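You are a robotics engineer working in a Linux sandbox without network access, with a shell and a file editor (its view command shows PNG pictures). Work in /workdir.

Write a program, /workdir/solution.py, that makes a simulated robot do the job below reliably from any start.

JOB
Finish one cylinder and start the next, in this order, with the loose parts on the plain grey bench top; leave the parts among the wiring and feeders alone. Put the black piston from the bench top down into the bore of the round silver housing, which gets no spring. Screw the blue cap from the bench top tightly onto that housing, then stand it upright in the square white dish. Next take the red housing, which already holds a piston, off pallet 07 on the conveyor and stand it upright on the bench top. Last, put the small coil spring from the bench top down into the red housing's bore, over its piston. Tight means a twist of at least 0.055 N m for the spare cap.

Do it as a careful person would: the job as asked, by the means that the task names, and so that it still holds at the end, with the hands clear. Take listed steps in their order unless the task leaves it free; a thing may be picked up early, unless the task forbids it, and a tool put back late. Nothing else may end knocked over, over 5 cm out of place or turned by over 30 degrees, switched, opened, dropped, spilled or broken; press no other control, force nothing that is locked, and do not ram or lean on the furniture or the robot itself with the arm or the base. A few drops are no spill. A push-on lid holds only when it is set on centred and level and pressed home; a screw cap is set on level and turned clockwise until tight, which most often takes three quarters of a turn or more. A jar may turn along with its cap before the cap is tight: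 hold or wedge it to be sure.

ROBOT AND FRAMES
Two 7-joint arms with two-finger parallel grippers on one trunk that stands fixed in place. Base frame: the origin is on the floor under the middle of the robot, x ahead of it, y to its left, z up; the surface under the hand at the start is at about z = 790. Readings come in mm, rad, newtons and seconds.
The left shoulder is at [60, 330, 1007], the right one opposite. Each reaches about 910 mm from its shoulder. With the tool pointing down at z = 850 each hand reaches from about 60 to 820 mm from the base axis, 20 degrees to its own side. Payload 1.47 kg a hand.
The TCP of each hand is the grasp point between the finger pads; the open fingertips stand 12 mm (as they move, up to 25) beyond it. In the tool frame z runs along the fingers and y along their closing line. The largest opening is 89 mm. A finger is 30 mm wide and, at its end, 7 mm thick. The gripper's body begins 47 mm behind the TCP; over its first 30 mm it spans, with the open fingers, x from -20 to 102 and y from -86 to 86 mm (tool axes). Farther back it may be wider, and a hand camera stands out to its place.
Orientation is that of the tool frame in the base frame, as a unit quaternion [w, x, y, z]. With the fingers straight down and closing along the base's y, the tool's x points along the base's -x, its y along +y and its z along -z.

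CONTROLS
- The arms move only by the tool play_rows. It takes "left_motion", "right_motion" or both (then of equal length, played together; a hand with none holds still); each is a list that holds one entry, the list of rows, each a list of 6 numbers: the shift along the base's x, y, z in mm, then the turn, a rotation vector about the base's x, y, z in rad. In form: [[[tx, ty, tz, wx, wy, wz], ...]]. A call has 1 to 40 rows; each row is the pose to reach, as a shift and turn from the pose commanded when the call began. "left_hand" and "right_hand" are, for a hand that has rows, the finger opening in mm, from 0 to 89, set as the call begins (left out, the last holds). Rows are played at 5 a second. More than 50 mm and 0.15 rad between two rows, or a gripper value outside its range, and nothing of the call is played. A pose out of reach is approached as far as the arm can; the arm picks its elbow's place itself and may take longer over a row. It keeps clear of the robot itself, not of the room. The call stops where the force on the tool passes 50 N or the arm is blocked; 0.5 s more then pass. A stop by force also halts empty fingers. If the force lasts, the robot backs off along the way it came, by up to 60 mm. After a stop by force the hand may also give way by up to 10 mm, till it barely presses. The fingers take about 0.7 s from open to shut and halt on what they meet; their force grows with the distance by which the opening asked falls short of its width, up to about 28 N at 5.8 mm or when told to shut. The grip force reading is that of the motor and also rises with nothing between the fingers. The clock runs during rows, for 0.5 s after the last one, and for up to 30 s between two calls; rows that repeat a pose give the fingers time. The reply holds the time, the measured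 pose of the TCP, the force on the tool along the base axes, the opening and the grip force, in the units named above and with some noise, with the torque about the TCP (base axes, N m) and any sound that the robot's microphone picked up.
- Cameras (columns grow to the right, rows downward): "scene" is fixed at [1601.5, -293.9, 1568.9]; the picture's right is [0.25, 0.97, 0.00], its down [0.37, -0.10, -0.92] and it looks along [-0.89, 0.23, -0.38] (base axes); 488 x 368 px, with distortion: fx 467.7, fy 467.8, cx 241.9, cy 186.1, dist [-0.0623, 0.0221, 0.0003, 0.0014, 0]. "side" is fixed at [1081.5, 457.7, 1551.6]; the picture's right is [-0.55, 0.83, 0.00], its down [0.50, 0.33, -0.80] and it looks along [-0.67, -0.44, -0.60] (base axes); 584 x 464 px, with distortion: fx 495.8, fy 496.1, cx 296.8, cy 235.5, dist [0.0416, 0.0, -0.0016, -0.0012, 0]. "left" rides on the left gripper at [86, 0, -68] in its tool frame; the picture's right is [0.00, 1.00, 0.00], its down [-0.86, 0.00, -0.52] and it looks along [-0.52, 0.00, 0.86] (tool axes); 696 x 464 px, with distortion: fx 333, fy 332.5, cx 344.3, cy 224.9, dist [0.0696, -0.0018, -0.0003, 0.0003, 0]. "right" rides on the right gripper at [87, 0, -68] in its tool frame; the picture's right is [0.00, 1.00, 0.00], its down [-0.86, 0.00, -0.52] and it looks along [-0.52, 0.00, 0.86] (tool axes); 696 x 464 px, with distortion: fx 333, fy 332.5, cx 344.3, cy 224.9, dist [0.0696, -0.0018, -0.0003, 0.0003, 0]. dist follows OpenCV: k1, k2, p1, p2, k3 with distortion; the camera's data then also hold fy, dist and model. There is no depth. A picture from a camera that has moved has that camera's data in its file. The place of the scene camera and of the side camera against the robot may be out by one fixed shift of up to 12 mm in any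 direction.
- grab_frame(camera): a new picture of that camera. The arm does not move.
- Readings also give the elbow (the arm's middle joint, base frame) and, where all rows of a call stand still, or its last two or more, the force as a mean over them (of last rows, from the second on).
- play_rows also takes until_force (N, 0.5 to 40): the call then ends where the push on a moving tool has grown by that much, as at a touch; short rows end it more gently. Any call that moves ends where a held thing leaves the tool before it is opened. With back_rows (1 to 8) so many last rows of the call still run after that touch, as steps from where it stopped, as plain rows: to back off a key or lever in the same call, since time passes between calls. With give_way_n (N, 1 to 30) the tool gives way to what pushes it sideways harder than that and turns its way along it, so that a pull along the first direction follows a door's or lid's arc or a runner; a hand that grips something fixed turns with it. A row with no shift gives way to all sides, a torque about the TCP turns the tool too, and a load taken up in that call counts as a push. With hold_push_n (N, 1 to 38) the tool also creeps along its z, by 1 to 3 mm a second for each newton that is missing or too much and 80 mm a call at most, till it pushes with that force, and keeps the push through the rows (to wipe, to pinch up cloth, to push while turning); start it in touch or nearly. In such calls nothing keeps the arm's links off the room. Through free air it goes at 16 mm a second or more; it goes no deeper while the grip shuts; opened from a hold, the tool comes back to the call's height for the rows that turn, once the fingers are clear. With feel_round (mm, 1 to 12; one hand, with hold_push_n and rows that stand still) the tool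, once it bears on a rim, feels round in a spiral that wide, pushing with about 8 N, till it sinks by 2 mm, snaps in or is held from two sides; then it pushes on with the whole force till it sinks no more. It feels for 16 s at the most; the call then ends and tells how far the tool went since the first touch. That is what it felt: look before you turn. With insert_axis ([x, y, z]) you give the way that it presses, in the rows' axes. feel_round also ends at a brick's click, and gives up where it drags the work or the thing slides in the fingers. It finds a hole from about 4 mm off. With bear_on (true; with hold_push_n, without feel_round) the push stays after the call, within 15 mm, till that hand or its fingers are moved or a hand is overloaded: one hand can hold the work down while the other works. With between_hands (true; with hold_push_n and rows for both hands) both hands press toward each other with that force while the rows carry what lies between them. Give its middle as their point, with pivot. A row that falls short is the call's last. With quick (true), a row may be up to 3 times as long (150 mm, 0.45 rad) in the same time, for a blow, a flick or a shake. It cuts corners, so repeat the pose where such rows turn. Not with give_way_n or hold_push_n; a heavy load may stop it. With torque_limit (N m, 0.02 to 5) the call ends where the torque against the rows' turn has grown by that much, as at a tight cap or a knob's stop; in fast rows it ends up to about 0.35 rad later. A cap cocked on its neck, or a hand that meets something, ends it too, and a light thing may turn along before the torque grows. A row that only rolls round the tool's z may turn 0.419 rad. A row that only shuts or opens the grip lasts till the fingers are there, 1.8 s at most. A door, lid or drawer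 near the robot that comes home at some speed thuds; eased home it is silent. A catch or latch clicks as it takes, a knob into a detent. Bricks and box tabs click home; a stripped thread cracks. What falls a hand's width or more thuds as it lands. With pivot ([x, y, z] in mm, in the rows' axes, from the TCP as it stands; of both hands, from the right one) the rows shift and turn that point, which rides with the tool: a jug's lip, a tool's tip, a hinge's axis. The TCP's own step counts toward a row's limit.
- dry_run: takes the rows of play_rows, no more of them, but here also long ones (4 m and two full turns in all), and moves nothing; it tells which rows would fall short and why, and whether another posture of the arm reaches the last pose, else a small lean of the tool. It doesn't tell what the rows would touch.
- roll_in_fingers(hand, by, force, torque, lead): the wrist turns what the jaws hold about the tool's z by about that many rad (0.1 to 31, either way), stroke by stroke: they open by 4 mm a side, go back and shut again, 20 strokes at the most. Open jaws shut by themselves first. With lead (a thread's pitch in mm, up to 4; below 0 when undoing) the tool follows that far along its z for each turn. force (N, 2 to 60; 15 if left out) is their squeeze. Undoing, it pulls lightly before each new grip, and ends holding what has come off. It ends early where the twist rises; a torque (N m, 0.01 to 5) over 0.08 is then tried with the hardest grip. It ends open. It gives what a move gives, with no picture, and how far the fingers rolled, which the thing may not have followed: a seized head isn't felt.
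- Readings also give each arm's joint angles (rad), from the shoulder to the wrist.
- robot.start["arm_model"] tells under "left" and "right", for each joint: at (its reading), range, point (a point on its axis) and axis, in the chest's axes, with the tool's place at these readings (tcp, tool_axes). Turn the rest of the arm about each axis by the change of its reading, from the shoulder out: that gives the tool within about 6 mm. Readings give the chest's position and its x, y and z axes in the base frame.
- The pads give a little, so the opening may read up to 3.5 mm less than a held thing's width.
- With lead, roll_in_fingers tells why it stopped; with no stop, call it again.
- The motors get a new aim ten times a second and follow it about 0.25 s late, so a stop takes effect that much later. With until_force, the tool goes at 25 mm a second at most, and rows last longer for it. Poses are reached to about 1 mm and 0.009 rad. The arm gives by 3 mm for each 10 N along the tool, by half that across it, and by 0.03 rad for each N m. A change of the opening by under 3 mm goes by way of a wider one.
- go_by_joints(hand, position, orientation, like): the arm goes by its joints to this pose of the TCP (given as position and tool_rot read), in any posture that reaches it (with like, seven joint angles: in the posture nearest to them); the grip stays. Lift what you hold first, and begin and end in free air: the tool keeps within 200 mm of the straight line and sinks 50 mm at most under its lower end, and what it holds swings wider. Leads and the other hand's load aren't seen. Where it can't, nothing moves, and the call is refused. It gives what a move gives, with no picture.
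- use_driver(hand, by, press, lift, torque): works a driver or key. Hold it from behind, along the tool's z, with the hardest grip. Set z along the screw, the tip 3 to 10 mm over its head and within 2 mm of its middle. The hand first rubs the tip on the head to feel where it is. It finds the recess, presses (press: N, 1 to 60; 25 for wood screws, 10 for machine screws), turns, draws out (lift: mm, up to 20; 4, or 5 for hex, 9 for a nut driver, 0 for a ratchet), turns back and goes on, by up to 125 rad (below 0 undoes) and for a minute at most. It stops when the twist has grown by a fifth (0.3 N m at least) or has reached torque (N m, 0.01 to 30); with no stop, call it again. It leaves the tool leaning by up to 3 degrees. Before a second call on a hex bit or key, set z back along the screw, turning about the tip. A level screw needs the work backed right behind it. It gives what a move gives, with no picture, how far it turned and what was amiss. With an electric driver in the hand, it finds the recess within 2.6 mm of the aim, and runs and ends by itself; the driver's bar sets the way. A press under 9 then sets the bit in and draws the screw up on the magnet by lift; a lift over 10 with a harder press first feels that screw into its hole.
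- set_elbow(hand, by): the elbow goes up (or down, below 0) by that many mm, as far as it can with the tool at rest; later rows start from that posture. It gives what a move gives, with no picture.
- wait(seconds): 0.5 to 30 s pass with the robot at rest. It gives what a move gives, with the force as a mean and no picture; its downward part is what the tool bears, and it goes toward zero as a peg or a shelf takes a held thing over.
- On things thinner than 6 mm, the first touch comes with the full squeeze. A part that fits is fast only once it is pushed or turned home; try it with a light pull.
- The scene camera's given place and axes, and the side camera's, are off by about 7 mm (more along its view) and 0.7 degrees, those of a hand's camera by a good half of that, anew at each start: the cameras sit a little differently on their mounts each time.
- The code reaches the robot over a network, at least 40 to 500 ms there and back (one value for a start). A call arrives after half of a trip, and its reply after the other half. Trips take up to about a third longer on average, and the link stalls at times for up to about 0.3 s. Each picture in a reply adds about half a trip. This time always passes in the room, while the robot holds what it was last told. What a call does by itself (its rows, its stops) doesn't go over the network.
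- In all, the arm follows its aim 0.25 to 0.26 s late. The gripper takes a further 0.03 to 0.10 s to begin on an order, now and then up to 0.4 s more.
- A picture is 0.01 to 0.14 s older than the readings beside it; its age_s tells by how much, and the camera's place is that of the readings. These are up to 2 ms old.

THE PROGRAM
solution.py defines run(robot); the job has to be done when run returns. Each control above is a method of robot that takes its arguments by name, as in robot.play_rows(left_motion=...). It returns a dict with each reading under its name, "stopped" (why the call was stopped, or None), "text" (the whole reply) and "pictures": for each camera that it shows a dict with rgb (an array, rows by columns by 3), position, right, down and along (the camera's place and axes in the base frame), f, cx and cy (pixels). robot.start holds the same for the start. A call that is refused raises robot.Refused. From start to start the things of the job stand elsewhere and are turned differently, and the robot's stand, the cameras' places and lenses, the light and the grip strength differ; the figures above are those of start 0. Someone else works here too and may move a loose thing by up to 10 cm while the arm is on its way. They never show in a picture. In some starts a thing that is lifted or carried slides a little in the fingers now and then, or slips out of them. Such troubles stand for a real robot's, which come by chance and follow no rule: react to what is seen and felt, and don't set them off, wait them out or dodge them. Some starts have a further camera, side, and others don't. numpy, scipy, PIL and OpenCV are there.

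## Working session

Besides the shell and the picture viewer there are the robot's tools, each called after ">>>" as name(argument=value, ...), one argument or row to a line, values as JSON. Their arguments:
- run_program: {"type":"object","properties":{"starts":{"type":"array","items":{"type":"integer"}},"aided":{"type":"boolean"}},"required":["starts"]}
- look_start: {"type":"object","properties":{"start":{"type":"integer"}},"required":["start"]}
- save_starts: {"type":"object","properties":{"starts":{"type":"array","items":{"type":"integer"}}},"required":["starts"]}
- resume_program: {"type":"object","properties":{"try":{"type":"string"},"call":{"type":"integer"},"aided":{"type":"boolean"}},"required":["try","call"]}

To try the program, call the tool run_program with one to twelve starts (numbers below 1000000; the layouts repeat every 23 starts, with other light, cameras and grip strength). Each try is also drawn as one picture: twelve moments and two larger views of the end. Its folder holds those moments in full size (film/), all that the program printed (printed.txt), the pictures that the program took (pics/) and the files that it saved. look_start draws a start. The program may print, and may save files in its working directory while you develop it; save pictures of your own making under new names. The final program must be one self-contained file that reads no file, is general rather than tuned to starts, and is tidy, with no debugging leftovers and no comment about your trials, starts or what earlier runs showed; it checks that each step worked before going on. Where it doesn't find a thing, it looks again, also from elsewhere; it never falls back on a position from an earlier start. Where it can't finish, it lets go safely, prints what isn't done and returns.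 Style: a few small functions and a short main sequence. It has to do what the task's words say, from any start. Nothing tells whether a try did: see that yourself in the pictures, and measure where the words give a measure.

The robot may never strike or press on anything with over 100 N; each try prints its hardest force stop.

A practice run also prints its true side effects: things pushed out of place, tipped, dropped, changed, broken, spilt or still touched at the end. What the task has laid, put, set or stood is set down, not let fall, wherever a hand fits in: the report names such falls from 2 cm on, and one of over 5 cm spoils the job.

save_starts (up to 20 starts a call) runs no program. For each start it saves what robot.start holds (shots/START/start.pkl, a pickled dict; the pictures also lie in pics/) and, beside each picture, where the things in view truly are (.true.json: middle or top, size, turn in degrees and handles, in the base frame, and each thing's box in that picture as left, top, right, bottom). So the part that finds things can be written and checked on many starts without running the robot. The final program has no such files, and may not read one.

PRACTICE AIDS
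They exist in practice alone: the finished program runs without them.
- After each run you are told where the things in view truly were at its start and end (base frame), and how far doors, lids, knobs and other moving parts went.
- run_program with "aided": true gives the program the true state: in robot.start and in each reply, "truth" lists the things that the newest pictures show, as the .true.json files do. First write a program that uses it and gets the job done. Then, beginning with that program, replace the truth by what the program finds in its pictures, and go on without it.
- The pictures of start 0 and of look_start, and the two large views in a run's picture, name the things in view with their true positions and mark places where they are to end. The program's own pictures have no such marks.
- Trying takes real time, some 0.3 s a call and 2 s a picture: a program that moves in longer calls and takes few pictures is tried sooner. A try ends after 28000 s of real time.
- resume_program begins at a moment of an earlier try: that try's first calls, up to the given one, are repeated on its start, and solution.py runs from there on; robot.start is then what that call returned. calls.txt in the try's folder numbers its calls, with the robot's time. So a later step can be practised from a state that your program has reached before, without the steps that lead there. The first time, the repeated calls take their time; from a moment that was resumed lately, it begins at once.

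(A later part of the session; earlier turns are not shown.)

View /workdir/v/a.png

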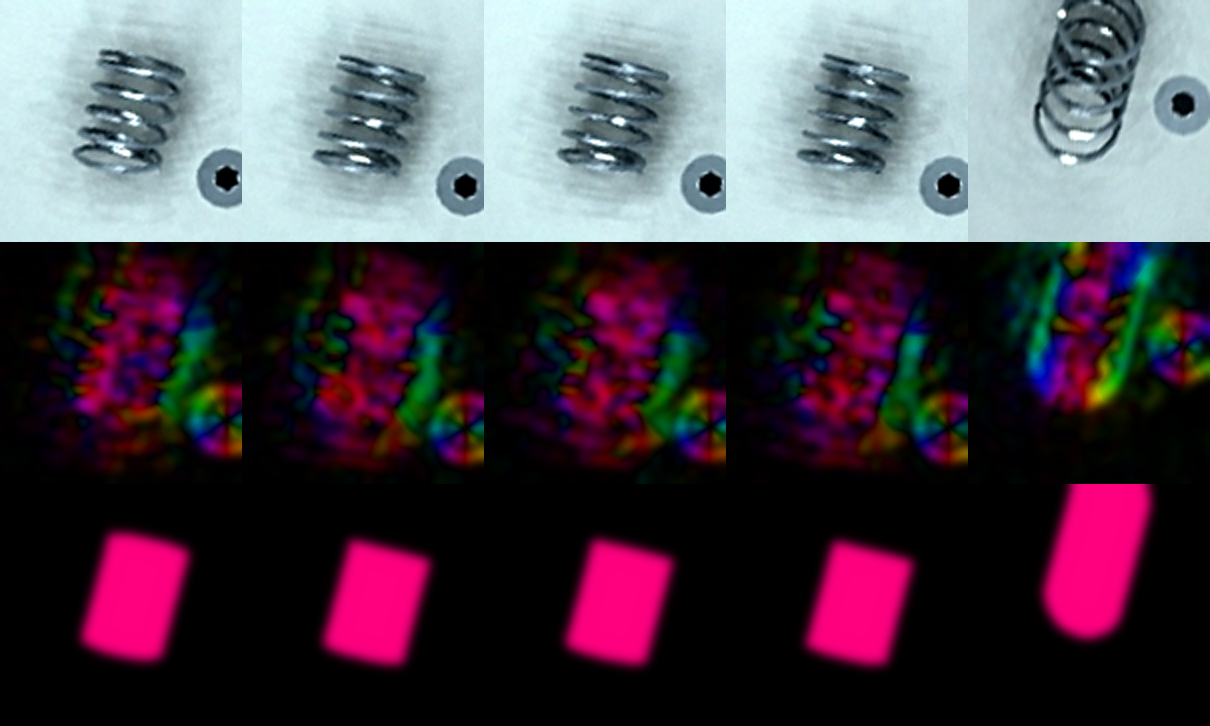

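```bash
cd /workdir; ls; ls dev; wc -l dev/main.py; sed -n 1,380p dev/main.py
```

```text
__pycache__
crop.py
dev
mont.py
pics
runs
shots
solution.py
start0
summ.py
v
__pycache__
build.sh
cal.pkl
data.py
dev.sh
ds.py
ed.py
ev.sh
exp.py
lib0.py
main.py
main_v1.py
main_v2.py
pk.py
see.py
show.py
st.sh
sum.sh
t1.py
t10.py
t2.py
t3.py
t4.py
t5.py
t6.py
t7.py
t8.py
t9.py
vis0.py
vis1.py
vis2.py
wrap.py
735 dev/main.py
"""Finishes one cylinder (piston, cap, dish) and starts the next (red housing, spring).

Lengths are in mm and angles in degrees. A thing's place is its foot: the middle of its underside.
"""
import cv2
import numpy as np
from numpy.linalg import norm
from scipy.optimize import least_squares
from scipy.spatial.transform import Rotation

UP = np.array([0., 0., 1.])
BENCH = 790.          # first guess of the bench's height
MIDDLE = (410, 0)     # both arms reach well around here
CLEARANCE = 44        # a carried thing passes this high over the bench
BORE_DEPTH = 25       # height of a housing's rim
CAP_HEIGHT = 8
CAPPED_HEIGHT = 29
ROD_TOP = 27          # of a piston in its housing
TIGHT = 0.09          # N m, with a margin over the 0.055 that is asked for

# How things look: colour channel, least score of a match, and layers (shade, radius, bottom, top)
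# that are painted one over the other.
RINGS = [(-.3, 20, 0, 25), (1, 20, 25, 25), (-1, 17.75, 25, 25), (1, 12, 25, 25), (-.7, 10.5, 25, 25)]
LOOKS = {
    'piston': ('grey', .7, [(-1, 9.8, 0, 3.5), (-1, 4.2, 0, 24)]),
    'housing': ('grey', .5, RINGS),
    'cap': ('blue', .7, [(1, 20, 5.5, 8), (0, 4.5, 6, 6)]),
    'cylinder': ('blue', .7, [(1, 20, 26.5, 29), (0, 4.5, 27, 27)]),
    'dish': ('grey', .55, [(1, 40, 10, 10), (-1, 37, 10, 10), (.7, 36, 3, 3)]),
    'red housing': ('red', .6, [(1, 20, 0, 25), (0, 4.5, 20, 27)]),
    'rod': ('grey', .5, [(1, 4, 27, 27), (.3, 1.7, 27, 27)]),
    'spring': ('grey', .6, [(1, 7, 0, 17)]),
}
# How far the axis of a thing leans when it has fallen over. Its foot is then the point under its middle.
LEANS = {'piston': 105, 'spring': 90}
# How things are gripped: their width, and the fingertips' height over their foot.
GRIPS = {'piston': (8.7, 16), 'cap': (40, 4.5), 'cylinder': (40, 14), 'red housing': (40, 12.5), 'spring': (14, 10)}


class Trouble(Exception):
    """A step did not work out."""


# ---------------------------------------------------------------- seeing

def blur(image, sigma):
    return cv2.GaussianBlur(image, (0, 0), sigma)


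def grid(centre, cells, res):
    """A level square of points around the centre."""
    x, y = np.mgrid[-cells:cells + 1, -cells:cells + 1] * res
    return np.dstack([x, y, 0 * x]) + centre


class View:
    """A hand camera's picture, with the camera's place corrected for the error of its mount."""

    def __init__(self, picture, mount):
        self.picture = picture
        self.lens = np.array([[picture['f'], 0, picture['cx']], [0, picture['fy'], picture['cy']], [0, 0, 1]])
        self.remount(mount)
        rgb = picture['rgb'].astype(np.float32)
        r, g, b = np.moveaxis((rgb / 128) ** 2.2, 2, 0)
        self.channels = {'grey': rgb.mean(2) / np.median(rgb[:250].mean(2)),
                         'blue': (b - (r + g) / 2) / (r + g + b + .03),
                         'red': (r - (b + g) / 2) / (r + g + b + .03)}

    def remount(self, mount):
        axes = Rotation.from_matrix(np.transpose([self.picture[k] for k in ('right', 'down', 'along')]))
        self.eye = self.picture['position'] + axes.apply(mount[:3])
        self.axes = (axes * Rotation.from_rotvec(mount[3:6])).as_matrix()

    def project(self, points):
        x, y, z = np.moveaxis((points - self.eye) @ self.axes, -1, 0)
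        x, y = x / np.maximum(z, 1), y / np.maximum(z, 1)
        k1, k2, p1, p2, k3 = self.picture['dist']
        r = np.minimum(x * x + y * y, 4)
        s = 1 + r * (k1 + r * (k2 + r * k3))
        u = x * s + 2 * p1 * x * y + p2 * (r + 2 * x * x)
        v = y * s + 2 * p2 * x * y + p1 * (r + 2 * y * y)
        return np.float32(self.lens[0, 0] * u + self.lens[0, 2]), np.float32(self.lens[1, 1] * v + self.lens[1, 2])

    def shows(self, points):
        """Which points lie in the part of the picture that the fingers leave free."""
        u, v = self.project(points)
        rows, columns = self.picture['rgb'].shape[:2]
        return (u > 0) & (u < columns - 1) & (v > 0) & (v < .6 * rows)

    def sample(self, channel, points):
        return cv2.remap(self.channels[channel], *self.project(points), cv2.INTER_CUBIC, borderMode=cv2.BORDER_REPLICATE)

    def ring(self, channel, centre, radius):
        turns = np.linspace(0, 2 * np.pi, 48, endpoint=False)
        return self.sample(channel, centre + radius * np.dstack([np.cos(turns), np.sin(turns), 0 * turns]))

    def outline(self, channel):
        """Rays (camera axes) along the outline of the largest patch of that colour."""
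        image = cv2.resize(self.channels[channel], None, fx=3, fy=3, interpolation=cv2.INTER_CUBIC)
        level = max((np.percentile(image, 99.9) + np.median(image)) / 2, .25)
        contours = cv2.findContours(np.uint8(image > level), cv2.RETR_EXTERNAL, cv2.CHAIN_APPROX_NONE)[0]
        contours = [c for c in contours if cv2.contourArea(c) > max(2500, .85 * cv2.contourArea(cv2.convexHull(c)))]
        if not contours:
            raise Trouble(f'nothing {channel} is in view')
        pixels = max(contours, key=cv2.contourArea)
        pixels = (pixels[np.linspace(0, len(pixels) - 1, 120).astype(int)] - 1.) / 3
        rays = cv2.undistortPoints(pixels, self.lens, np.array(self.picture['dist']))[:, 0]
        return np.c_[rays, np.ones(len(rays))]


def miss(eye, rays, bottom, top):
    """By how much (x + iy) each ray misses a stretch of a thing's axis, all in that thing's frame."""
    slope = (rays[..., 0] + 1j * rays[..., 1]) / (rays[..., 2] + 1e-9)
    at_bottom = complex(*eye[:2]) + slope * (bottom - eye[2])
    rise = -(at_bottom * slope.conj()).real / (abs(slope) ** 2 + 1e-9)
    return at_bottom + slope * np.clip(rise, 0, top - bottom)


def fit_outlines(views, kind, foot, mount, doubt):
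    """The foot and camera mount that best explain a coloured thing's outlines, and the misfit in pixels.

    doubt holds the standard deviations of the given mount (six numbers) and foot (three).
    """
    channel, _, ((_, radius, bottom, top), *_) = LOOKS[kind]
    outlines = [view.outline(channel) for view in views]
    start, doubt = np.r_[mount, foot, 0], np.r_[doubt, .5]      # the last is how far blur eats into an outline

    def errors(x):
        gaps = []
        for view, outline in zip(views, outlines):
            view.remount(x[:6])
            gap = abs(miss(view.eye - x[6:9], outline @ view.axes.T, bottom, top)) - radius
            gaps.append(gap * view.lens[0, 0] / norm(x[6:9] - view.eye) + x[9])
        return np.r_[np.concatenate(gaps), (x - start) / doubt]

    fit = least_squares(errors, start, x_scale=doubt)
    print('fit', fit.x[:3], np.degrees(fit.x[3:6]), fit.x[6:], fit.fun.std())
    return fit.x[6:9], fit.x[:6], fit.fun.std()


def edges(image, res):
    sigma = max(.6 / res, 1)
    return blur(image, sigma) - blur(image, 3 * sigma)


def grain(image, res):
    """The direction of fine lines, be they bright or dark, as a doubled angle."""
    x, y = np.gradient(blur(image, max(.2 / res, .5)), res)
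    weight = x * x + y * y + (.06 * min(1, .5 / res)) ** 2
    return blur(np.dstack([(x * x - y * y) / weight, 2 * x * y / weight]), .8 / res)


def coil_templates(eye, rays, res, heading):
    """The expected grain of the spring and the window to compare."""
    if heading is None:
        coils = [miss(eye, rays, z, z) + 1e-6 for z in np.linspace(.5, 16.5, 12)]
        lines = sum((c / abs(c)) ** 2 * np.exp(-(abs(c) - 6.5) ** 2 / 1.3) for c in coils)
        lines, window = lines / (abs(lines) + .7), abs(miss(eye, rays, 0, 17)) < 9.5
    else:
        lines = np.exp(2j * np.radians(heading)) * (abs(miss(eye, rays, 0, 17)) < 6.5)
        window = abs(miss(eye, rays, -4, 21)) < 10
    yield blur(np.float32(np.dstack([lines.real, lines.imag])), .8 / res), [window]


def solid_templates(kind, eye, rays, res):
    """The expected edges of a thing and the windows to compare; for the square dish, at each turn."""
    layers = [(shade, radius, miss(eye, rays, *span)) for shade, radius, *span in LOOKS[kind][2]]
    for turn in np.exp(1j * np.radians(np.arange(0, 90, 3))) if kind == 'dish' else [1]:
        image = np.zeros(rays.shape[:2], np.float32)
        for shade, radius, offset in layers:
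            x, y = abs((offset * turn).real), abs((offset * turn).imag)
            distance = np.maximum(x, y) if kind == 'dish' else abs(offset)
            image += np.clip((radius - distance) / res + .5, 0, 1) * (shade - image)
        image = edges(image, res)
        window = blur(abs(image), 1 / res) > .08 * abs(image).max()
        yield image, [window & (x > y), window & (x <= y)] if kind == 'dish' else [window]


def templates(kind, eye, points, foot, res, heading):
    eye, rays = eye - foot, points - eye
    if heading is not None:
        axes = Rotation.from_euler('ZY', [heading, LEANS[kind]], degrees=True).as_matrix()
        eye, rays = (eye - 7 * UP) @ axes + LOOKS[kind][2][-1][3] / 2 * UP, rays @ axes
    return coil_templates(eye, rays, res, heading) if kind == 'spring' else solid_templates(kind, eye, rays, res)


def match(view, kind, guess, span, res, heading=None):
    """The score (up to 1) and foot of the best match within span of the guess: upright, or lying at a heading."""
    channel, _, layers = LOOKS[kind]
    centre = guess + UP * layers[0][3]
    reach, size = round(span / res), round((layers[0][1] * 1.4 + 14) / res)
    image = view.sample(channel, grid(centre, reach + size, res))
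    image, noise = (grain(image, res), .1) if kind == 'spring' else (edges(image, res), .01)
    image = np.atleast_3d(image)
    power = (image ** 2).sum(2) + noise ** 2
    score = 0
    for expected, windows in templates(kind, view.eye, grid(centre, size, res), guess, res, heading):
        parts = [(np.atleast_3d(expected) * w[..., None], np.float32(w)) for w in windows]
        score = np.maximum(score, np.min([
            cv2.matchTemplate(image, part, cv2.TM_CCORR)
            / np.sqrt((part ** 2).sum() * cv2.matchTemplate(power, w, cv2.TM_CCORR)) for part, w in parts], 0))
    score *= view.shows(grid(centre, reach, res))
    i, j = np.add(np.unravel_index(score[1:-1, 1:-1].argmax(), (2 * reach - 1,) * 2), 1)
    fine = [(a - c) / min(2 * (a - 2 * b + c), -1e-9) for a, b, c in (score[i - 1:i + 2, j], score[i, j - 1:j + 2])]
    return float(score[i, j]), guess + res * np.r_[np.clip(fine, -1, 1) + [i - reach, j - reach], 0]


def identify(view, kind, guess):
    """The foot of the thing in a close view, or None. A thing that was carried may have landed on another."""
    found = []
    for lift in range(0, 1 if kind in ('housing', 'dish', 'spring') else 26, 5):
        score, foot = match(view, kind, guess + lift * UP, 20, .8)
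        if kind != 'dish':
            score, foot = match(view, kind, foot, 2, .3)
        found.append((score - .07 * (lift > 0), foot))
    score, foot = max(found, key=lambda f: f[0])
    print('identify', kind, round(score, 2), foot - guess * UP)
    is_piston = kind == 'spring' and match(view, 'rod', foot - 3 * UP, 3, .25)[0] > .52
    return foot if score > LOOKS[kind][1] and not is_piston else None


def clutter(view, centre, span):
    """Points on the bench around the centre, and how much there is to see at each."""
    points = grid(centre + 4 * UP, span, 1.)
    return points, np.maximum(abs(edges(view.sample('grey', points), 1)) - .006, 0)


def on_plain_bench(view, kind, foot):
    points, busy = clutter(view, foot, 90)
    gap = norm(points - foot, axis=2) - 1.4 * LOOKS[kind][2][0][1]
    return np.mean(blur(busy, 3)[(gap > 8) & (gap < 32) & view.shows(points)] > .002) < .6


def sightings(views, kind, height):
    """Places on the bench that may hold the thing, the likeliest first."""
    span, res = (110, 1.5) if kind == 'dish' else (38, .8)
    found = []
    for view in views:
        for tile in grid([*view.eye[:2], height], 380 // span // 2 + 1, 2 * span - 6).reshape(-1, 3):
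            if view.shows(grid(tile, 2, span / 2)).any():
                score, foot = match(view, kind, tile, span, res)
                if score > .6 * LOOKS[kind][1] and on_plain_bench(view, kind, foot):
                    found.append((score, foot))
    places = []
    for _, foot in sorted(found, key=lambda f: -f[0]):
        if all(norm(foot - other) > 20 for other in places):
            places.append(foot)
    return places


# ---------------------------------------------------------------- moving

def orientation(yaw, tilt):
    """Fingers down and camera toward the robot, then leaned forward by tilt and turned by yaw."""
    return Rotation.from_euler('ZY', [yaw, 180 - tilt], degrees=True)


def fingertips(opening):
    """How far the fingertips stand beyond the TCP."""
    return np.interp(opening, [0, 13, 25, 38, 45, 60, 89], [24.8, 25.3, 25.1, 24.2, 23.5, 21.3, 12.2])


class Arm:
    def __init__(self, robot, side):
        self.robot, self.side, self.reply = robot, side, robot.start
        self.sign = 1 if side == 'left' else -1
        self.shoulder = np.array([60, 330 * self.sign])
        self.mount = np.zeros(6)
        self.load = None
        self.hang = np.zeros(3)     # the load's foot in the tool frame
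        self.yaw = self.tilt = 0.
        self.resync()

    def read(self, name):
        return np.array(self.reply[f'{self.side}_{name}'])

    def resync(self):
        """Takes the measured pose as the commanded one."""
        self.aim, self.turn = self.read('position'), Rotation.from_quat(np.roll(self.read('tool_rot'), -1))
        x, y, _ = self.turn.apply([-1, 0, 0])
        self.yaw += (np.degrees(np.arctan2(y, x)) - self.yaw + 180) % 360 - 180

    def strain(self, place):
        """How far a place is from where the arm works best; it reaches up to 230."""
        return abs(norm(place[:2] - self.shoulder) - 470)

    def easy_yaw(self, place, extra=0):
        """A yaw well within the wrist's range at that place; extra may be from -90 to 200."""
        x, y = place[:2] - self.shoulder
        return np.degrees(np.arctan2(y, x)) + self.sign * (110 + extra)

    def move(self, to=None, yaw=None, tilt=None, step=None, grip=None, **options):
        """Moves in a straight line; tells why it stopped early, if it did."""
        step = step or (15 if self.load else 40)
        start = np.r_[self.aim, self.yaw, self.tilt]
        goal = np.r_[self.aim if to is None else to, self.yaw if yaw is None else yaw, self.tilt if tilt is None else tilt]
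        count = int(max(norm((goal - start)[:3]) / step, norm((goal - start)[3:]) / 7.5)) + 1
        if grip is not None:
            options[f'{self.side}_hand'] = float(grip)
        calls = 1 + max(count // 41, int(abs(goal[3] - start[3]) // 165))
        for poses in np.array_split(np.linspace(start, goal, count + 1)[1:], calls):
            rows = [np.r_[p[:3] - self.aim, (orientation(*p[3:]) * self.turn.inv()).as_rotvec()].tolist() for p in poses]
            self.reply = self.robot.play_rows(**{f'{self.side}_motion': [rows]}, **options)
            self.aim, (self.yaw, self.tilt) = poses[-1, :3], poses[-1, 3:]
            self.turn = orientation(self.yaw, self.tilt)
            stopped = self.reply['stopped']
            if stopped or norm(self.read('position') - self.aim) > 8:
                self.resync()
                return stopped or 'fell short'

    def go(self, to=None, yaw=None, tilt=None, **options):
        """A move through free air, which has to arrive with its load."""
        stopped = self.move(to, yaw, tilt, **options)
        self.check_load()
        if stopped and 'left the tool' in stopped:      # also said of a thing that the fingers only rested on
            stopped = self.move(to, yaw, tilt, **options)
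        if stopped:
            raise Trouble(f'the {self.side} arm did not get through: {stopped}')

    def check_load(self):
        if self.load and not self.holds(self.load):
            kind, self.load = self.load, None
            raise Trouble(f'the {kind} slipped out of the fingers')

    def holds(self, kind):
        return -4 < self.read('grip_width') - GRIPS[kind][0] < 2.5

    def settle(self, to):
        """Goes to a point, and corrects what the servos leave over."""
        self.go(to)
        for _ in range(2):
            error = self.read('position') - to
            if norm(error) < .9:
                break
            self.aim = self.aim + .4 * error
            self.go(to)

    def feel_down(self, to, force=3):
        """Creeps to the point; tells whether something was touched on the way."""
        touched = self.move(to, step=1.5, until_force=force)
        self.check_load()
        return bool(touched)

    def touch_top(self, top, yaw):
        """Sets the fingertips on a cap whose top should be there; gives its true height."""
        tcp = top + fingertips(20) * UP
        self.go([*tcp[:2], self.aim[2]], yaw, 0, grip=20)
        self.settle(tcp + 10 * UP)
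        if not self.feel_down(tcp - 5 * UP):
            raise Trouble('the cap is not where it was')
        return self.read('position')[2] - fingertips(20)

    def gauge_load(self, rim):
        """Touches the load on a rim, off its middle, to learn how low it hangs."""
        spot = rim + self.turn.apply([0, 5, 0])
        self.settle(self.over(spot + 12 * UP))
        if not self.feel_down(self.over(spot - 6 * UP)):
            raise Trouble('the housing is not where it was')
        print('gauge', self.foot() - rim)
        self.hang = self.hang + self.turn.inv().apply((rim[2] - self.foot()[2]) * UP)

    def sink(self, height):
        """Lowers the load's foot toward that height for as long as it yields."""
        last = np.inf
        while self.aim[2] < last - .4:
            last = self.aim[2]
            if not self.feel_down([*self.aim[:2], self.over(height * UP)[2]]):
                break

    def feel_in(self, mouth, depth, play):
        """Lowers the load's foot that deep into a mouth, by light touches where the mouth most likely is."""
        spots = grid(mouth, 24, .25)
        away = norm(spots - mouth, axis=2)
        odds = np.exp(-(away / .6) ** 2) + .01 * np.exp(-(away / 3.5) ** 2)
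        if self.foot()[2] > mouth[2] + 10:
            self.settle(self.over(mouth + 14 * UP))
            self.feel_down(self.over(mouth + 4 * UP))
        for _ in range(20):
            spot = spots.reshape(-1, 3)[blur(odds, 3).argmax()]
            self.settle(self.over(np.r_[spot[:2], max(self.foot()[2], mouth[2]) + 2.5]))
```

```bash
cd /workdir; sed -n 380,800p dev/main.py
```

```text
            self.settle(self.over(np.r_[spot[:2], max(self.foot()[2], mouth[2]) + 2.5]))
            self.sink(mouth[2] - depth)
            print('feel', self.load, spot - mouth, self.foot() - mouth)
            if self.foot()[2] < mouth[2] - .45 * depth:
                return
            odds *= 1 - .9 * np.exp(-(norm((spots - self.foot())[..., :2], axis=2) / play) ** 4)
        raise Trouble(f'the {self.load} does not go in')

    def rise(self, height):
        if self.aim[2] < height - 3:
            self.go([*self.aim[:2], height], step=15)

    def look(self, place, offset, yaw=None, tilt=0, **options):
        """A picture with the place at that offset from the TCP, in tool axes."""
        yaw = self.easy_yaw(place) if yaw is None else yaw
        self.go(place - orientation(yaw, tilt).apply(offset), yaw, tilt, **options)
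        return View(self.robot.grab_frame(camera=self.side)['pictures'][self.side], self.mount)

    def foot(self):
        """Where the load's foot is."""
        return self.read('position') + self.turn.apply(self.hang)

    def over(self, foot):
        """The TCP's place that puts the load's foot there."""
        return foot - self.turn.apply(self.hang)


class Cell:
    """The two arms, and what is known of the things on the bench."""

    def __init__(self, robot):
        self.robot = robot
        self.left, self.right = self.arms = Arm(robot, 'left'), Arm(robot, 'right')
        self.bench = BENCH
        self.places = {}
        self.views = []
        self.surveys = 0
        self.twist = 0

    @property
    def middle(self):
        return np.array([*MIDDLE, self.bench])

    def park(self, arm):
        spot = np.array([280, 400 * arm.sign, self.bench + 360])
        if norm(arm.aim - spot) > 20:
            arm.rise(self.bench + 85)
            arm.move(spot, arm.easy_yaw(spot, -60), 0, grip=89)

    def use(self, *places, arm=None):
        """The arm that suits all of the places best, with the other one out of its way."""
        arm = arm or min(self.arms, key=lambda a: max(a.strain(p) for p in places))
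        self.park(self.right if arm is self.left else self.left)
        return arm

    def in_reach(self, *places):
        return any(all(arm.strain(p) < 230 for p in places) for arm in self.arms)

    def survey(self):
        """Pictures of the whole working area, from other places each time."""
        height, shift = [(190, 0), (140, 40), (250, -30)][self.surveys % 3]
        self.surveys += 1
        self.views = []
        for arm, y in ((self.right, -230), (self.left, 110)):
            self.use(arm=arm)
            for x in np.linspace(270, 720 - height, 700 // height):
                view = arm.look(np.array([x, y + shift, self.bench]), (0, 0, height), 10 * arm.sign, grip=None if arm.load else 89)
                self.views.append((arm, view))

    def guesses(self, kind, arm):
        """Yields places worth a close look: the last known, those around it, then anywhere."""
        def likely(views):
            others = [p for k, p in self.places.items() if k not in (kind, 'dish')]
            places = [p for p in sightings(views, kind, self.bench)
                      if self.in_reach(p) and all(norm((p - q)[:2]) > 25 for q in others)]
            return places[:10 if kind == 'spring' else 3]

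        def surveyed():
            for owner, view in self.views:
                view.remount(owner.mount)
            return likely([view for _, view in self.views])

        known = [self.places[kind]] if kind in self.places else surveyed()
        if known:
            yield known[0]
            yield from likely([self.use(known[0], arm=arm).look(known[0], (-20, 0, 190))])[:2]
            yield from known[1:]
        for _ in range(0 if arm and arm.load else 2):
            self.survey()
            yield from surveyed()

    def find(self, kind, arm=None):
        """Locates a thing by a close look; gives the arm that looked and its view."""
        for guess in self.guesses(kind, arm):
            for _ in range(3):
                guess = np.r_[guess[:2], self.bench]
                looker = self.use(guess, arm=arm)
                if looker.strain(guess) > 230:
                    self.places[kind] = guess
                    raise Trouble(f'the {kind} is out of reach of the {looker.side} arm')
                height = CLEARANCE + looker.hang[2] if looker.load else 85
                view = looker.look(guess, (30, 0, height + 40) if kind == 'dish' else (55, 0, height))
                foot = identify(view, kind, guess)
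                if foot is None:
                    break
                if norm((foot - guess)[:2]) < 8:
                    self.places[kind] = foot
                    return looker, view
                guess = foot
        raise Trouble(f'the {kind} cannot be found')

    def calibrate(self, arm):
        """Finds the error of a hand camera's mount, and the bench's height, by looking at the cap and touching it."""
        cap = self.places.pop('cap', None)
        if cap is None:
            self.survey()
            cap = next(self.guesses('cap', arm), None)
        if cap is None:
            raise Trouble('the cap cannot be found')
        self.use(arm=arm)
        poses = [((-30, 60, 150), -90, 0), ((40, 0, 85), -90, 0), ((0, -40, 85), 0, 0),
                 ((0, -50, 120), 0, -25), ((40, 30, 85), 80, 0), ((0, 0, 105), 80, 20)]
        views = [arm.look(cap, offset, arm.easy_yaw(cap, extra), tilt, grip=89) for offset, extra, tilt in poses]
        doubt = [5, 5, 8, .008, .008, .008, 30, 30]
        cap, _, misfit = fit_outlines(views, 'cap', cap, arm.mount, doubt + [3])
        if misfit > .7:
            raise Trouble('the views of the cap disagree')
        cap[2] = arm.touch_top(cap + CAP_HEIGHT * UP, arm.easy_yaw(cap, 40)) - CAP_HEIGHT
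        self.places['cap'], arm.mount, _ = fit_outlines(views, 'cap', cap, arm.mount, doubt + [.001])
        self.bench = cap[2]
        arm.rise(self.bench + 85)

    def free_yaw(self, arm, view, kind):
        """The yaw at which the fingers have most room beside the thing."""
        foot, half = self.places[kind], GRIPS[kind][0] / 2
        points, busy = clutter(view, foot, 60)
        for _, radius, *span in LOOKS[kind][2]:
            busy[abs(miss(view.eye - foot, points - view.eye, 0, span[1])) < radius + 6] = 0
        offset = (points - foot) @ [1, 1j, 0]

        def cost(extra):
            local = offset * np.exp(-1j * np.radians(arm.easy_yaw(foot, extra)))
            return busy[(abs(local.real) < 19) & (abs(local.imag) < half + 26)].sum() + abs(extra) / 90

        return arm.easy_yaw(foot, min(range(-90, 90, 15), key=cost))

    def grip(self, arm, kind, foot, yaw, tilt=0):
        """Takes hold of the thing at that foot and lifts it."""
        width, height = GRIPS[kind]
        turn = orientation(yaw, tilt)
        tcp = foot + height * UP - turn.apply([0, 0, fingertips(width)])
        arm.go([*tcp[:2], arm.aim[2]], yaw, tilt, grip=width + 16)
        arm.settle(tcp + (34 - height) * UP)
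        if arm.feel_down(tcp, force=5):
            raise Trouble(f'something is in the way beside the {kind}')
        arm.settle(tcp)
        arm.move(grip=0)
        if not arm.holds(kind):
            raise Trouble(f'the fingers missed the {kind}')
        arm.load, arm.hang = kind, turn.inv().apply(foot - arm.read('position')) * [1, 0, 1]
        self.places.pop(kind, None)
        arm.rise(tcp[2] + CLEARANCE)

    def pick(self, kind, *goals):
        """Picks a thing up from the bench with an arm that also reaches the goals, and gives that arm."""
        if kind not in self.places:
            self.find(kind)
        if not self.in_reach(self.places[kind], *goals):
            self.stand(self.pick(kind, self.middle))
        arm, view = self.find(kind, self.use(self.places[kind], *goals))
        self.grip(arm, kind, self.places[kind], self.free_yaw(arm, view, kind))
        return arm

    def release(self, arm):
        arm.move(grip=arm.read('grip_width') + 12)
        arm.load = None
        arm.rise(self.bench + 85)

    def set_down(self, arm, foot):
        """Lowers the load till it stands there, and lets go."""
        kind = arm.load
        arm.go(arm.over(foot + CLEARANCE * UP))
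        arm.go(arm.over(foot + 20 * UP), step=10)
        if not arm.feel_down(arm.over(foot - 6 * UP)) or not arm.holds(kind):
            raise Trouble(f'the {kind} met no support')
        self.places[kind] = np.r_[arm.foot()[:2], foot[2]]
        self.release(arm)

    def stand(self, arm):
        """Stands the load on a free spot of the bench that both arms reach."""
        view = arm.look(self.middle, (0, 0, 190), arm.easy_yaw(self.middle, 65 if arm.tilt else 0), arm.tilt)
        points, busy = clutter(view, self.middle, 140)
        busy[~view.shows(points)] = .03
        away = norm((points - self.middle)[..., :2], axis=2)
        cost = blur(busy, 26) * 1000 + away / 500 + (away > 80) * 1000
        self.set_down(arm, np.r_[points.reshape(-1, 3)[cost.argmin(), :2], self.bench])

    def empty_hands(self):
        """Leaves both hands empty and clear of the bench."""
        for arm in self.arms:
            if arm.load and arm.holds(arm.load):
                arm.rise(self.bench + CLEARANCE + arm.hang[2])
                self.stand(arm)
            elif arm.aim[2] < self.bench + 80:
                self.release(arm)
            arm.load = None


# ---------------------------------------------------------------- the steps and their checks

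def get_ready(cell):
    for arm in cell.arms:
        if not arm.mount.any():
            cell.calibrate(arm)


def is_ready(cell):
    return all(arm.mount.any() for arm in cell.arms)


def insert_piston(cell):
    arm = cell.pick('piston', cell.places['housing'])
    cell.find('housing', arm)
    arm.feel_in(cell.places['housing'] + BORE_DEPTH * UP, 13.5, .7)
    cell.release(arm)


def piston_is_in(cell):
    """The rod shows black in the middle of the bore, and nothing covers the bore's bright edge."""
    _, view = cell.find('housing')
    rod = view.ring('grey', cell.places['housing'] + ROD_TOP * UP, 3)
    edge = view.ring('grey', cell.places['housing'] + BORE_DEPTH * UP, 11.2)
    print('piston in', np.median(rod) / np.median(edge), np.percentile(edge, 10) / np.median(edge))
    return np.median(rod) < .28 * np.median(edge) < .5 * np.percentile(edge, 10)


def screw_cap_on(cell):
    arm = cell.pick('cap', cell.places['housing'])
    cell.find('housing', arm)
    rim = cell.places['housing'] + BORE_DEPTH * UP
    arm.gauge_load(rim)
    arm.feel_in(rim, 5, 1.2)
    arm.move(yaw=arm.yaw - 90, hold_push_n=6)
    arm.resync()
    sunk = rim[2] - arm.foot()[2]
    print('turned', sunk)
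    cell.release(arm)
    if sunk > 2.5:
        cell.places['cylinder'] = cell.places.pop('housing')


def cap_is_on(cell):
    return 'cylinder' in cell.places


def tighten_cap(cell):
    """Presses the cylinder onto the bench, so that it holds, and turns the cap under the fingertips."""
    arm, _ = cell.find('cylinder')
    top = np.r_[cell.places['cylinder'][:2], cell.bench + CAPPED_HEIGHT]
    arm.touch_top(top, arm.easy_yaw(top, arm.sign * 80))
    print('top', arm.read('position')[2] - fingertips(20) - top[2])
    for _ in range(3):
        arm.move(hold_push_n=30)
    twists = [0, 0]
    while len(twists) < 5 or min(twists[-2:]) < TIGHT and len(twists) < 8:
        arm.move(yaw=arm.yaw - 30, hold_push_n=30)
        twists.append(arm.read('wrist_torque')[2])
    print('twist', twists[2:], arm.read('position') - top - fingertips(20) * UP)
    cell.twist = min(twists[-2:])
    arm.resync()
    arm.go(arm.aim + 20 * UP, step=4)
    arm.rise(cell.bench + 85)


def cap_is_tight(cell):
    return cell.twist >= TIGHT


def fill_dish(cell):
    arm = cell.pick('cylinder', cell.places['dish'])
    cell.find('dish', arm)
    cell.set_down(arm, cell.places['dish'] + 3 * UP)


def dish_is_filled(cell):
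    cell.find('cylinder')
    cell.find('dish')
    return norm((cell.places['cylinder'] - cell.places['dish'])[:2]) < 14


def fetch_red_housing(cell):
    arm = cell.use(arm=cell.left)
    arm.rise(cell.bench + 200)
    arm.go([420, 100, cell.bench + 360], grip=89)
    views = [arm.look(np.array([x, y, cell.bench + 360]), (0, 0, 0), yaw, 15) for x, y, yaw in ((520, 170, 40), (480, 330, 10))]
    foot = views[1].eye + views[1].axes @ views[1].outline('red').mean(0) * 350
    doubt = [1e-6] * 6 + [300] * 3
    foot, _, misfit = fit_outlines(views, 'red housing', foot, arm.mount, doubt)
    yaw = arm.easy_yaw(foot, 65)
    arm.go(yaw=yaw, tilt=-25)
    views.append(arm.look(foot, (15, 0, 100), yaw, -25))
    foot, _, misfit = fit_outlines(views, 'red housing', foot, arm.mount, doubt)
    cell.grip(arm, 'red housing', foot, yaw, -25)
    arm.go([*(cell.middle[:2] + [0, 100]), arm.aim[2]])
    cell.stand(arm)


def red_housing_stands(cell):
    return 'red housing' in cell.places and bool(cell.find('red housing'))


def insert_spring(cell):
    arm = cell.pick('spring', cell.places['red housing'])
    _, view = cell.find('red housing', arm)
    housing = cell.places['red housing']
    rod = match(view, 'rod', housing, 4, .25)[1]
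    arm.feel_in(housing + .8 * (rod - housing) + ROD_TOP * UP, 9.5, 1.2)
    cell.release(arm)


def spring_is_in(cell):
    """The coils hide the bore's red wall all round the rod."""
    _, view = cell.find('red housing')
    housing = cell.places['red housing']
    score, rod = match(view, 'rod', housing, 4, .25)
    coils, edge = view.ring('red', rod + 23 * UP, 6), view.ring('red', housing + BORE_DEPTH * UP, 11.2)
    print('spring in', score, np.percentile(coils, 80) / np.median(edge))
    return score > LOOKS['rod'][1] and np.percentile(coils, 80) < .25 * np.median(edge)


STEPS = [(get_ready, is_ready), (insert_piston, piston_is_in), (screw_cap_on, cap_is_on), (tighten_cap, cap_is_tight),
         (fill_dish, dish_is_filled), (fetch_red_housing, red_housing_stands), (insert_spring, spring_is_in)]


def achieve(cell, step, is_done):
    """Repeats a step till its check holds; tells whether that came about."""
    for tries_left in range(5, -1, -1):
        try:
            cell.empty_hands()
            if is_done(cell):
                return True
            if tries_left:
                step(cell)
        except (Trouble, cell.robot.Refused) as trouble:
            print(f'{step.__name__}: {trouble}')
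    return False


def run(robot):
    cell = Cell(robot)
    for number, (step, is_done) in enumerate(STEPS):
        if not achieve(cell, step, is_done):
            print('Not done: ' + ', '.join(step.__name__ for step, _ in STEPS[number:]))
            break
    for arm in cell.arms:
        cell.park(arm)
```

```bash
cd /workdir/dev; for f in wrap.py build.sh dev.sh st.sh ev.sh ed.py pk.py ds.py exp.py show.py; do echo "=== $f"; cat $f; done; cat ../solution.py; ls ../runs | tail -30
```

```text
=== wrap.py
"""dev wrapper: logs calls, pictures and truth to files"""
import sys,pickle,builtins,traceback,numpy as np,cv2
sys.path.insert(0,'/workdir/dev')
np.set_printoptions(precision=2,suppress=True,linewidth=200)
cv2.setNumThreads(1)
import main
NAMES={'piston':'large piston','housing':'housing','cap':'spare cap','cylinder':'housing','dish':'weighing dish','red housing':'red','spring':'coil spring'}
class Spy:
    def __init__(s,robot):
        s.robot=robot;s.start=robot.start;s.Refused=robot.Refused;s.f=open('trace.txt','w');s.n=0;s.pics=[];s.T={};s.last={};s.cells=[];s.note(robot.start)
    def note(s,r):
        for t in r.get('truth') or []:
            if 'centre' not in t and t['name']!='weighing dish': continue
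            n=t['name'];p=np.array(t.get('centre') or t['top'],float)
            if n=='large-bore housing':
                reds=[np.array(u['top'][:2]) for u in r['truth'] if u['name']=='housing red']
                silv=[np.array(u['top'][:2]) for u in r['truth'] if u['name']=='housing silver']
                if any(np.linalg.norm(q-p[:2])<14 for q in reds): n='red'
                elif any(np.linalg.norm(q-p[:2])<14 for q in silv): n='housing'
                else: n='red' if p[2]>900 or ('red' in s.T and np.linalg.norm(s.T['red'][0]-p)<15) else 'housing'
            s.T[n]=(p,t.get('tilt'),t.get('yaw'))
    def log(s,*a): print(*a,file=s.f,flush=True)
    def __getattr__(s,name):
        f=getattr(s.robot,name)
        def call(**k):
            r=f(**k);s.n+=1;s.note(r)
            if name=='grab_frame':
                s.pics.append(dict(n=s.n,pic=r['pictures'][k['camera']],hand=k['camera'],truth=r.get('truth')))
                now={n:v for n,v in s.T.items() if n in NAMES.values()}
                ch={n:v for n,v in now.items() if n not in s.last or np.abs(s.last[n][0]-v[0]).max()>2.5 or (s.last[n][1] or 0)!=(v[1] or 0)}
                s.last.update(ch)
                s.log(s.n,'PIC',len(s.pics)-1,k['camera'],' '.join(f'{n}:{v[0].astype(int)}t{v[1]}' for n,v in ch.items()))
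                for a in (s.cells[0].arms if s.cells else []):
                    if a.load and NAMES[a.load] in s.T:
                        p,t,_=s.T[NAMES[a.load]];half={'piston':12,'cap':4,'cylinder':12.5,'red housing':12.5,'spring':8.5}[a.load]
                        s.log('>>> inhand',a.load,a.turn.inv().apply(p-half*main.UP-a.foot()).round(1),'tilt',t)
            else:
                h='left' if 'left_motion' in k or k.get('hand')=='left' else 'right'
                o={a:b for a,b in k.items() if 'motion' not in a}
                s.log(s.n,r['t'],h[0],np.array(r[h+'_position']),'F',np.array(r[h+'_contact_force']),'Tz',r[h+'_wrist_torque'][2],'g',r[h+'_grip_width'],'q7',r[h+'_joint angles'][6],o or '',r['stopped'] or '',r['text'].split('chest axes')[1].partition('\n')[2][:160].replace('\n',' '))
            return r
        return call
def run(robot,entry=None):
    spy=Spy(robot);cells=spy.cells
    def pr(*a): spy.log('>>>',*a); (builtins.print(*a) if len(a)==1 else None)
    main.print=pr
    m0=main.identify
    def identify(view,kind,guess):
        f=m0(view,kind,guess)
        t=spy.T.get(NAMES.get(kind))
        if f is not None: spy.log('   match',kind,'0.99',f,'err',(f-t[0])[:2] if t else '')
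        return f
    main.identify=identify
    i0=main.Cell.__init__
    def init(c,r): i0(c,r);cells.append(c)
    main.Cell.__init__=init
    try: (entry or main.run)(spy)
    finally:
        mounts={a.side:a.mount for a in cells[0].arms} if cells else {}
        for p in spy.pics:
            p['pic']=dict(p['pic']);p['pic']['rgb']=cv2.imencode('.png',p['pic']['rgb'])[1]
        pickle.dump(dict(pics=spy.pics,mounts=mounts,bench=cells[0].bench if cells else 790),open('pics.pkl','wb'))
=== build.sh
#!/bin/bash
grep -v -E "^\s+print\('[a-z ]+'," /workdir/dev/main.py > /workdir/solution.py; python -m py_compile /workdir/solution.py; grep -n 'print(' /workdir/solution.py; wc -l /workdir/solution.py
=== dev.sh
#!/bin/bash
printf "import sys; sys.path.insert(0,'/workdir/dev')\nfrom ${1:-wrap} import run\n" > /workdir/solution.py
=== st.sh
#!/bin/bash
# one line of key numbers per run
for d in /workdir/runs/$1*; do python3 - $d <<'P'
import sys,re
L=open(sys.argv[1]+'/trace.txt').read().split('\n')
def nums(l): return [float(x) for x in re.findall(r'-?\d+\.\d*(?:e-?\d+)?|-?\d+',l.replace('np.float64','').replace('np.float32',''))]
o=[sys.argv[1].split('/')[-1]];p=None
fits=[nums(l) for l in L if l.startswith('>>> fit')]
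o.append('bench '+' '.join('%.1f'%f[8] for f in fits if len(f)>10 and f[8]<900)+' red '+' '.join('%.1f'%f[-1] for f in fits if len(f)>10 and f[8]>900))
for l in L:
    if l.startswith('>>> feel'):
        k=l.split()[2];o.append((f'| {k} ' if k!=p else '')+'%.1f'%nums(l)[-1]);p=k
    elif l.startswith('>>> gauge'): o.append('| g %.1f'%nums(l)[-1]);p=None
    elif l.startswith('>>> turned'): o.append('sunk %.1f'%nums(l)[-1])
    elif l.startswith('>>> top'): o.append('top %.1f'%nums(l)[-1])
    elif l.startswith('>>> twist'): o.append('tw '+' '.join('%.2f'%x for x in nums(l)[:-3]))
    elif l.startswith('>>> piston in'): o.append('(%.2f %.2f)'%tuple(nums(l)))
    elif l.startswith('>>> spring in'): o.append('(%.2f %.2f)'%tuple(nums(l)))
print(' '.join(o))
P
done
=== ev.sh
#!/bin/bash
for d in /workdir/runs/$1*; do echo "== $d"; grep -E "${2:-PIC [0-9]+ [a-z]+ .|left the tool|>>> [a-z_]+: |>>> not}" $d/trace.txt | tail -n +${3:-2} | sed 's/large piston/piston/; s/weighing //; s/coil //; s/spare //; s/stopped in row.*left the tool.*/LEFT TOOL/; s/ F \[.*Tz [-0-9.]*//; s/  */ /g' | cut -c1-140; done
=== ed.py
class Ed:
    def __init__(e,path='/workdir/dev/main.py'): e.path=path;e.s=open(path).read()
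    def rep(e,a,b):
        assert e.s.count(a)==1,(e.s.count(a),a)
        e.s=e.s.replace(a,b)
    def between(e,a,b,new):
        i=e.s.index(a);j=e.s.index(b,i) if b else len(e.s)
        e.s=e.s[:i]+new+e.s[j:]
    def save(e): open(e.path,'w').write(e.s)
=== pk.py
import pickle,cv2,sys,glob,numpy as np
sys.path.insert(0,'/workdir/dev')
import main
from show import sheet
np.set_printoptions(precision=2,suppress=True,linewidth=200)
def load(run):
    d=pickle.load(open(glob.glob(f'/workdir/runs/{run}*/pics.pkl')[0],'rb'))
    for p in d['pics']:
        p['pic']['rgb']=cv2.imdecode(p['pic']['rgb'],1)
    return d
def view(d,n):
    p=[p for p in d['pics'] if p['n']==n][0]
    return main.View(p['pic'],d['mounts'][p['hand']])
if __name__=='__main__':
    d=load(sys.argv[1]);sheet([view(d,int(n)).picture['rgb'] for n in sys.argv[2:]],2,'/workdir/v/a.png')
=== ds.py
"""close looks from the logged runs: (run, n, kind, score, foot, truth dict)"""
from pk import *
import re
def looks(pattern):
    for path in sorted(glob.glob(f'/workdir/runs/{pattern}/trace.txt')):
        run=path.split('/')[-2];d=load(run);n=None;out={}
        for l in open(path):
            if ' PIC ' in l: n=int(l.split()[0])
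            m=re.match(r'\s+match (.*?) (-?\d\.\d\d) \[(.*?)\]',l)
            if m: out[n,m[1]]=(float(m[2]),np.array(m[3].split(),float))
        for (n,k),(s,f) in out.items():
            T=[p for p in d['pics'] if p['n']==n][0]['truth'] or []
            near=[t['name'] for t in T if 'centre' in t and np.linalg.norm(np.array(t['centre'][:2])-f[:2])<6]
            yield run,n,k,s,f,near,(lambda d=d,n=n: view(d,n))
def crop(v,p,half,res):
    u,w=v.project(main.grid(np.array(p,float),round(half/res),res))
    return cv2.remap(v.picture['rgb'],u,w,cv2.INTER_CUBIC)
def st(i):
    i=i.astype(float);a,b=np.percentile(i,[.5,99.5]);return np.clip((i-a)/(b-a)*255,0,255)
=== exp.py
import pickle,glob,numpy as np,main,wrap
from main import UP,norm
def restore(robot,run):
    d=pickle.load(open(glob.glob(f'/workdir/runs/{run}*/pics.pkl')[0],'rb'))
    c=main.Cell(robot);c.bench=d['bench']
    for a in c.arms:
        a.mount=d['mounts'][a.side]
        e=a.easy_yaw(a.aim,50);a.yaw=e;a.resync()
    return c
def entry(robot):
    c=restore(robot,'021_start0');a=c.right
    a.load='cap';a.hang=np.array([0,0,816-c.bench]);c.places['housing']=np.array([304.3,236.5,c.bench])
    for r in (0,1,1.5,2,3):
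      for th in ((0,) if r==0 else (0,90,180,270)):
        c.find('housing',a);h0=c.places['housing'];m=h0+25*UP
        off=np.array([0,-.7,0])+r*np.array([np.cos(np.radians(th)),np.sin(np.radians(th)),0])
        a.settle(a.over(m+19*UP));a.feel_down(a.over(m+4*UP));a.settle(a.over(m+off+2.5*UP))
        a.feel_down(a.over(m+off-5*UP));f0=a.foot()-m
        y=a.yaw
        a.move(hold_push_n=5);f1=a.foot()-m
        a.move(yaw=y+30,hold_push_n=5);f2=a.foot()-m
        a.resync();a.move(a.aim+19*UP,step=5);a.resync()
        c.find('housing',a)
        main.print(f'{r} {th} {f0.round(1)} {f1.round(1)} {f2.round(1)} moved {(c.places["housing"]-h0)[:2].round(1)}')
def run(robot): wrap.run(robot,entry)
=== show.py
import pickle,sys,cv2,numpy as np
def sheet(ims,cols,out,scale=1.0):
    ims=[cv2.resize(i,None,fx=scale,fy=scale,interpolation=cv2.INTER_CUBIC if scale>1 else cv2.INTER_AREA) if scale!=1 else i for i in ims]
    ims=[np.dstack([i]*3) if i.ndim==2 else i for i in ims]
    h=max(i.shape[0] for i in ims);w=max(i.shape[1] for i in ims)
    rows=(len(ims)+cols-1)//cols
    M=np.zeros((rows*h,cols*w,3),np.uint8)
    for k,i in enumerate(ims): M[k//cols*h:k//cols*h+i.shape[0],k%cols*w:k%cols*w+i.shape[1]]=np.clip(i,0,255)
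    cv2.imwrite(out,M[...,::-1])
import sys; sys.path.insert(0,'/workdir/dev')
from wrap import run
019_start3
020_start3
021_start0
021_start1
021_start2
021_start4
021_start5
021_start6
022_start0
023_start10
023_start12
023_start13
023_start2
023_start4
023_start5
023_start7
023_start9
024_start14
024_start15
024_start16
024_start6
025_start18
026_start19
026_start21
026_start22
026_start31
026_start34
026_start40
026_start43
027_start18
```

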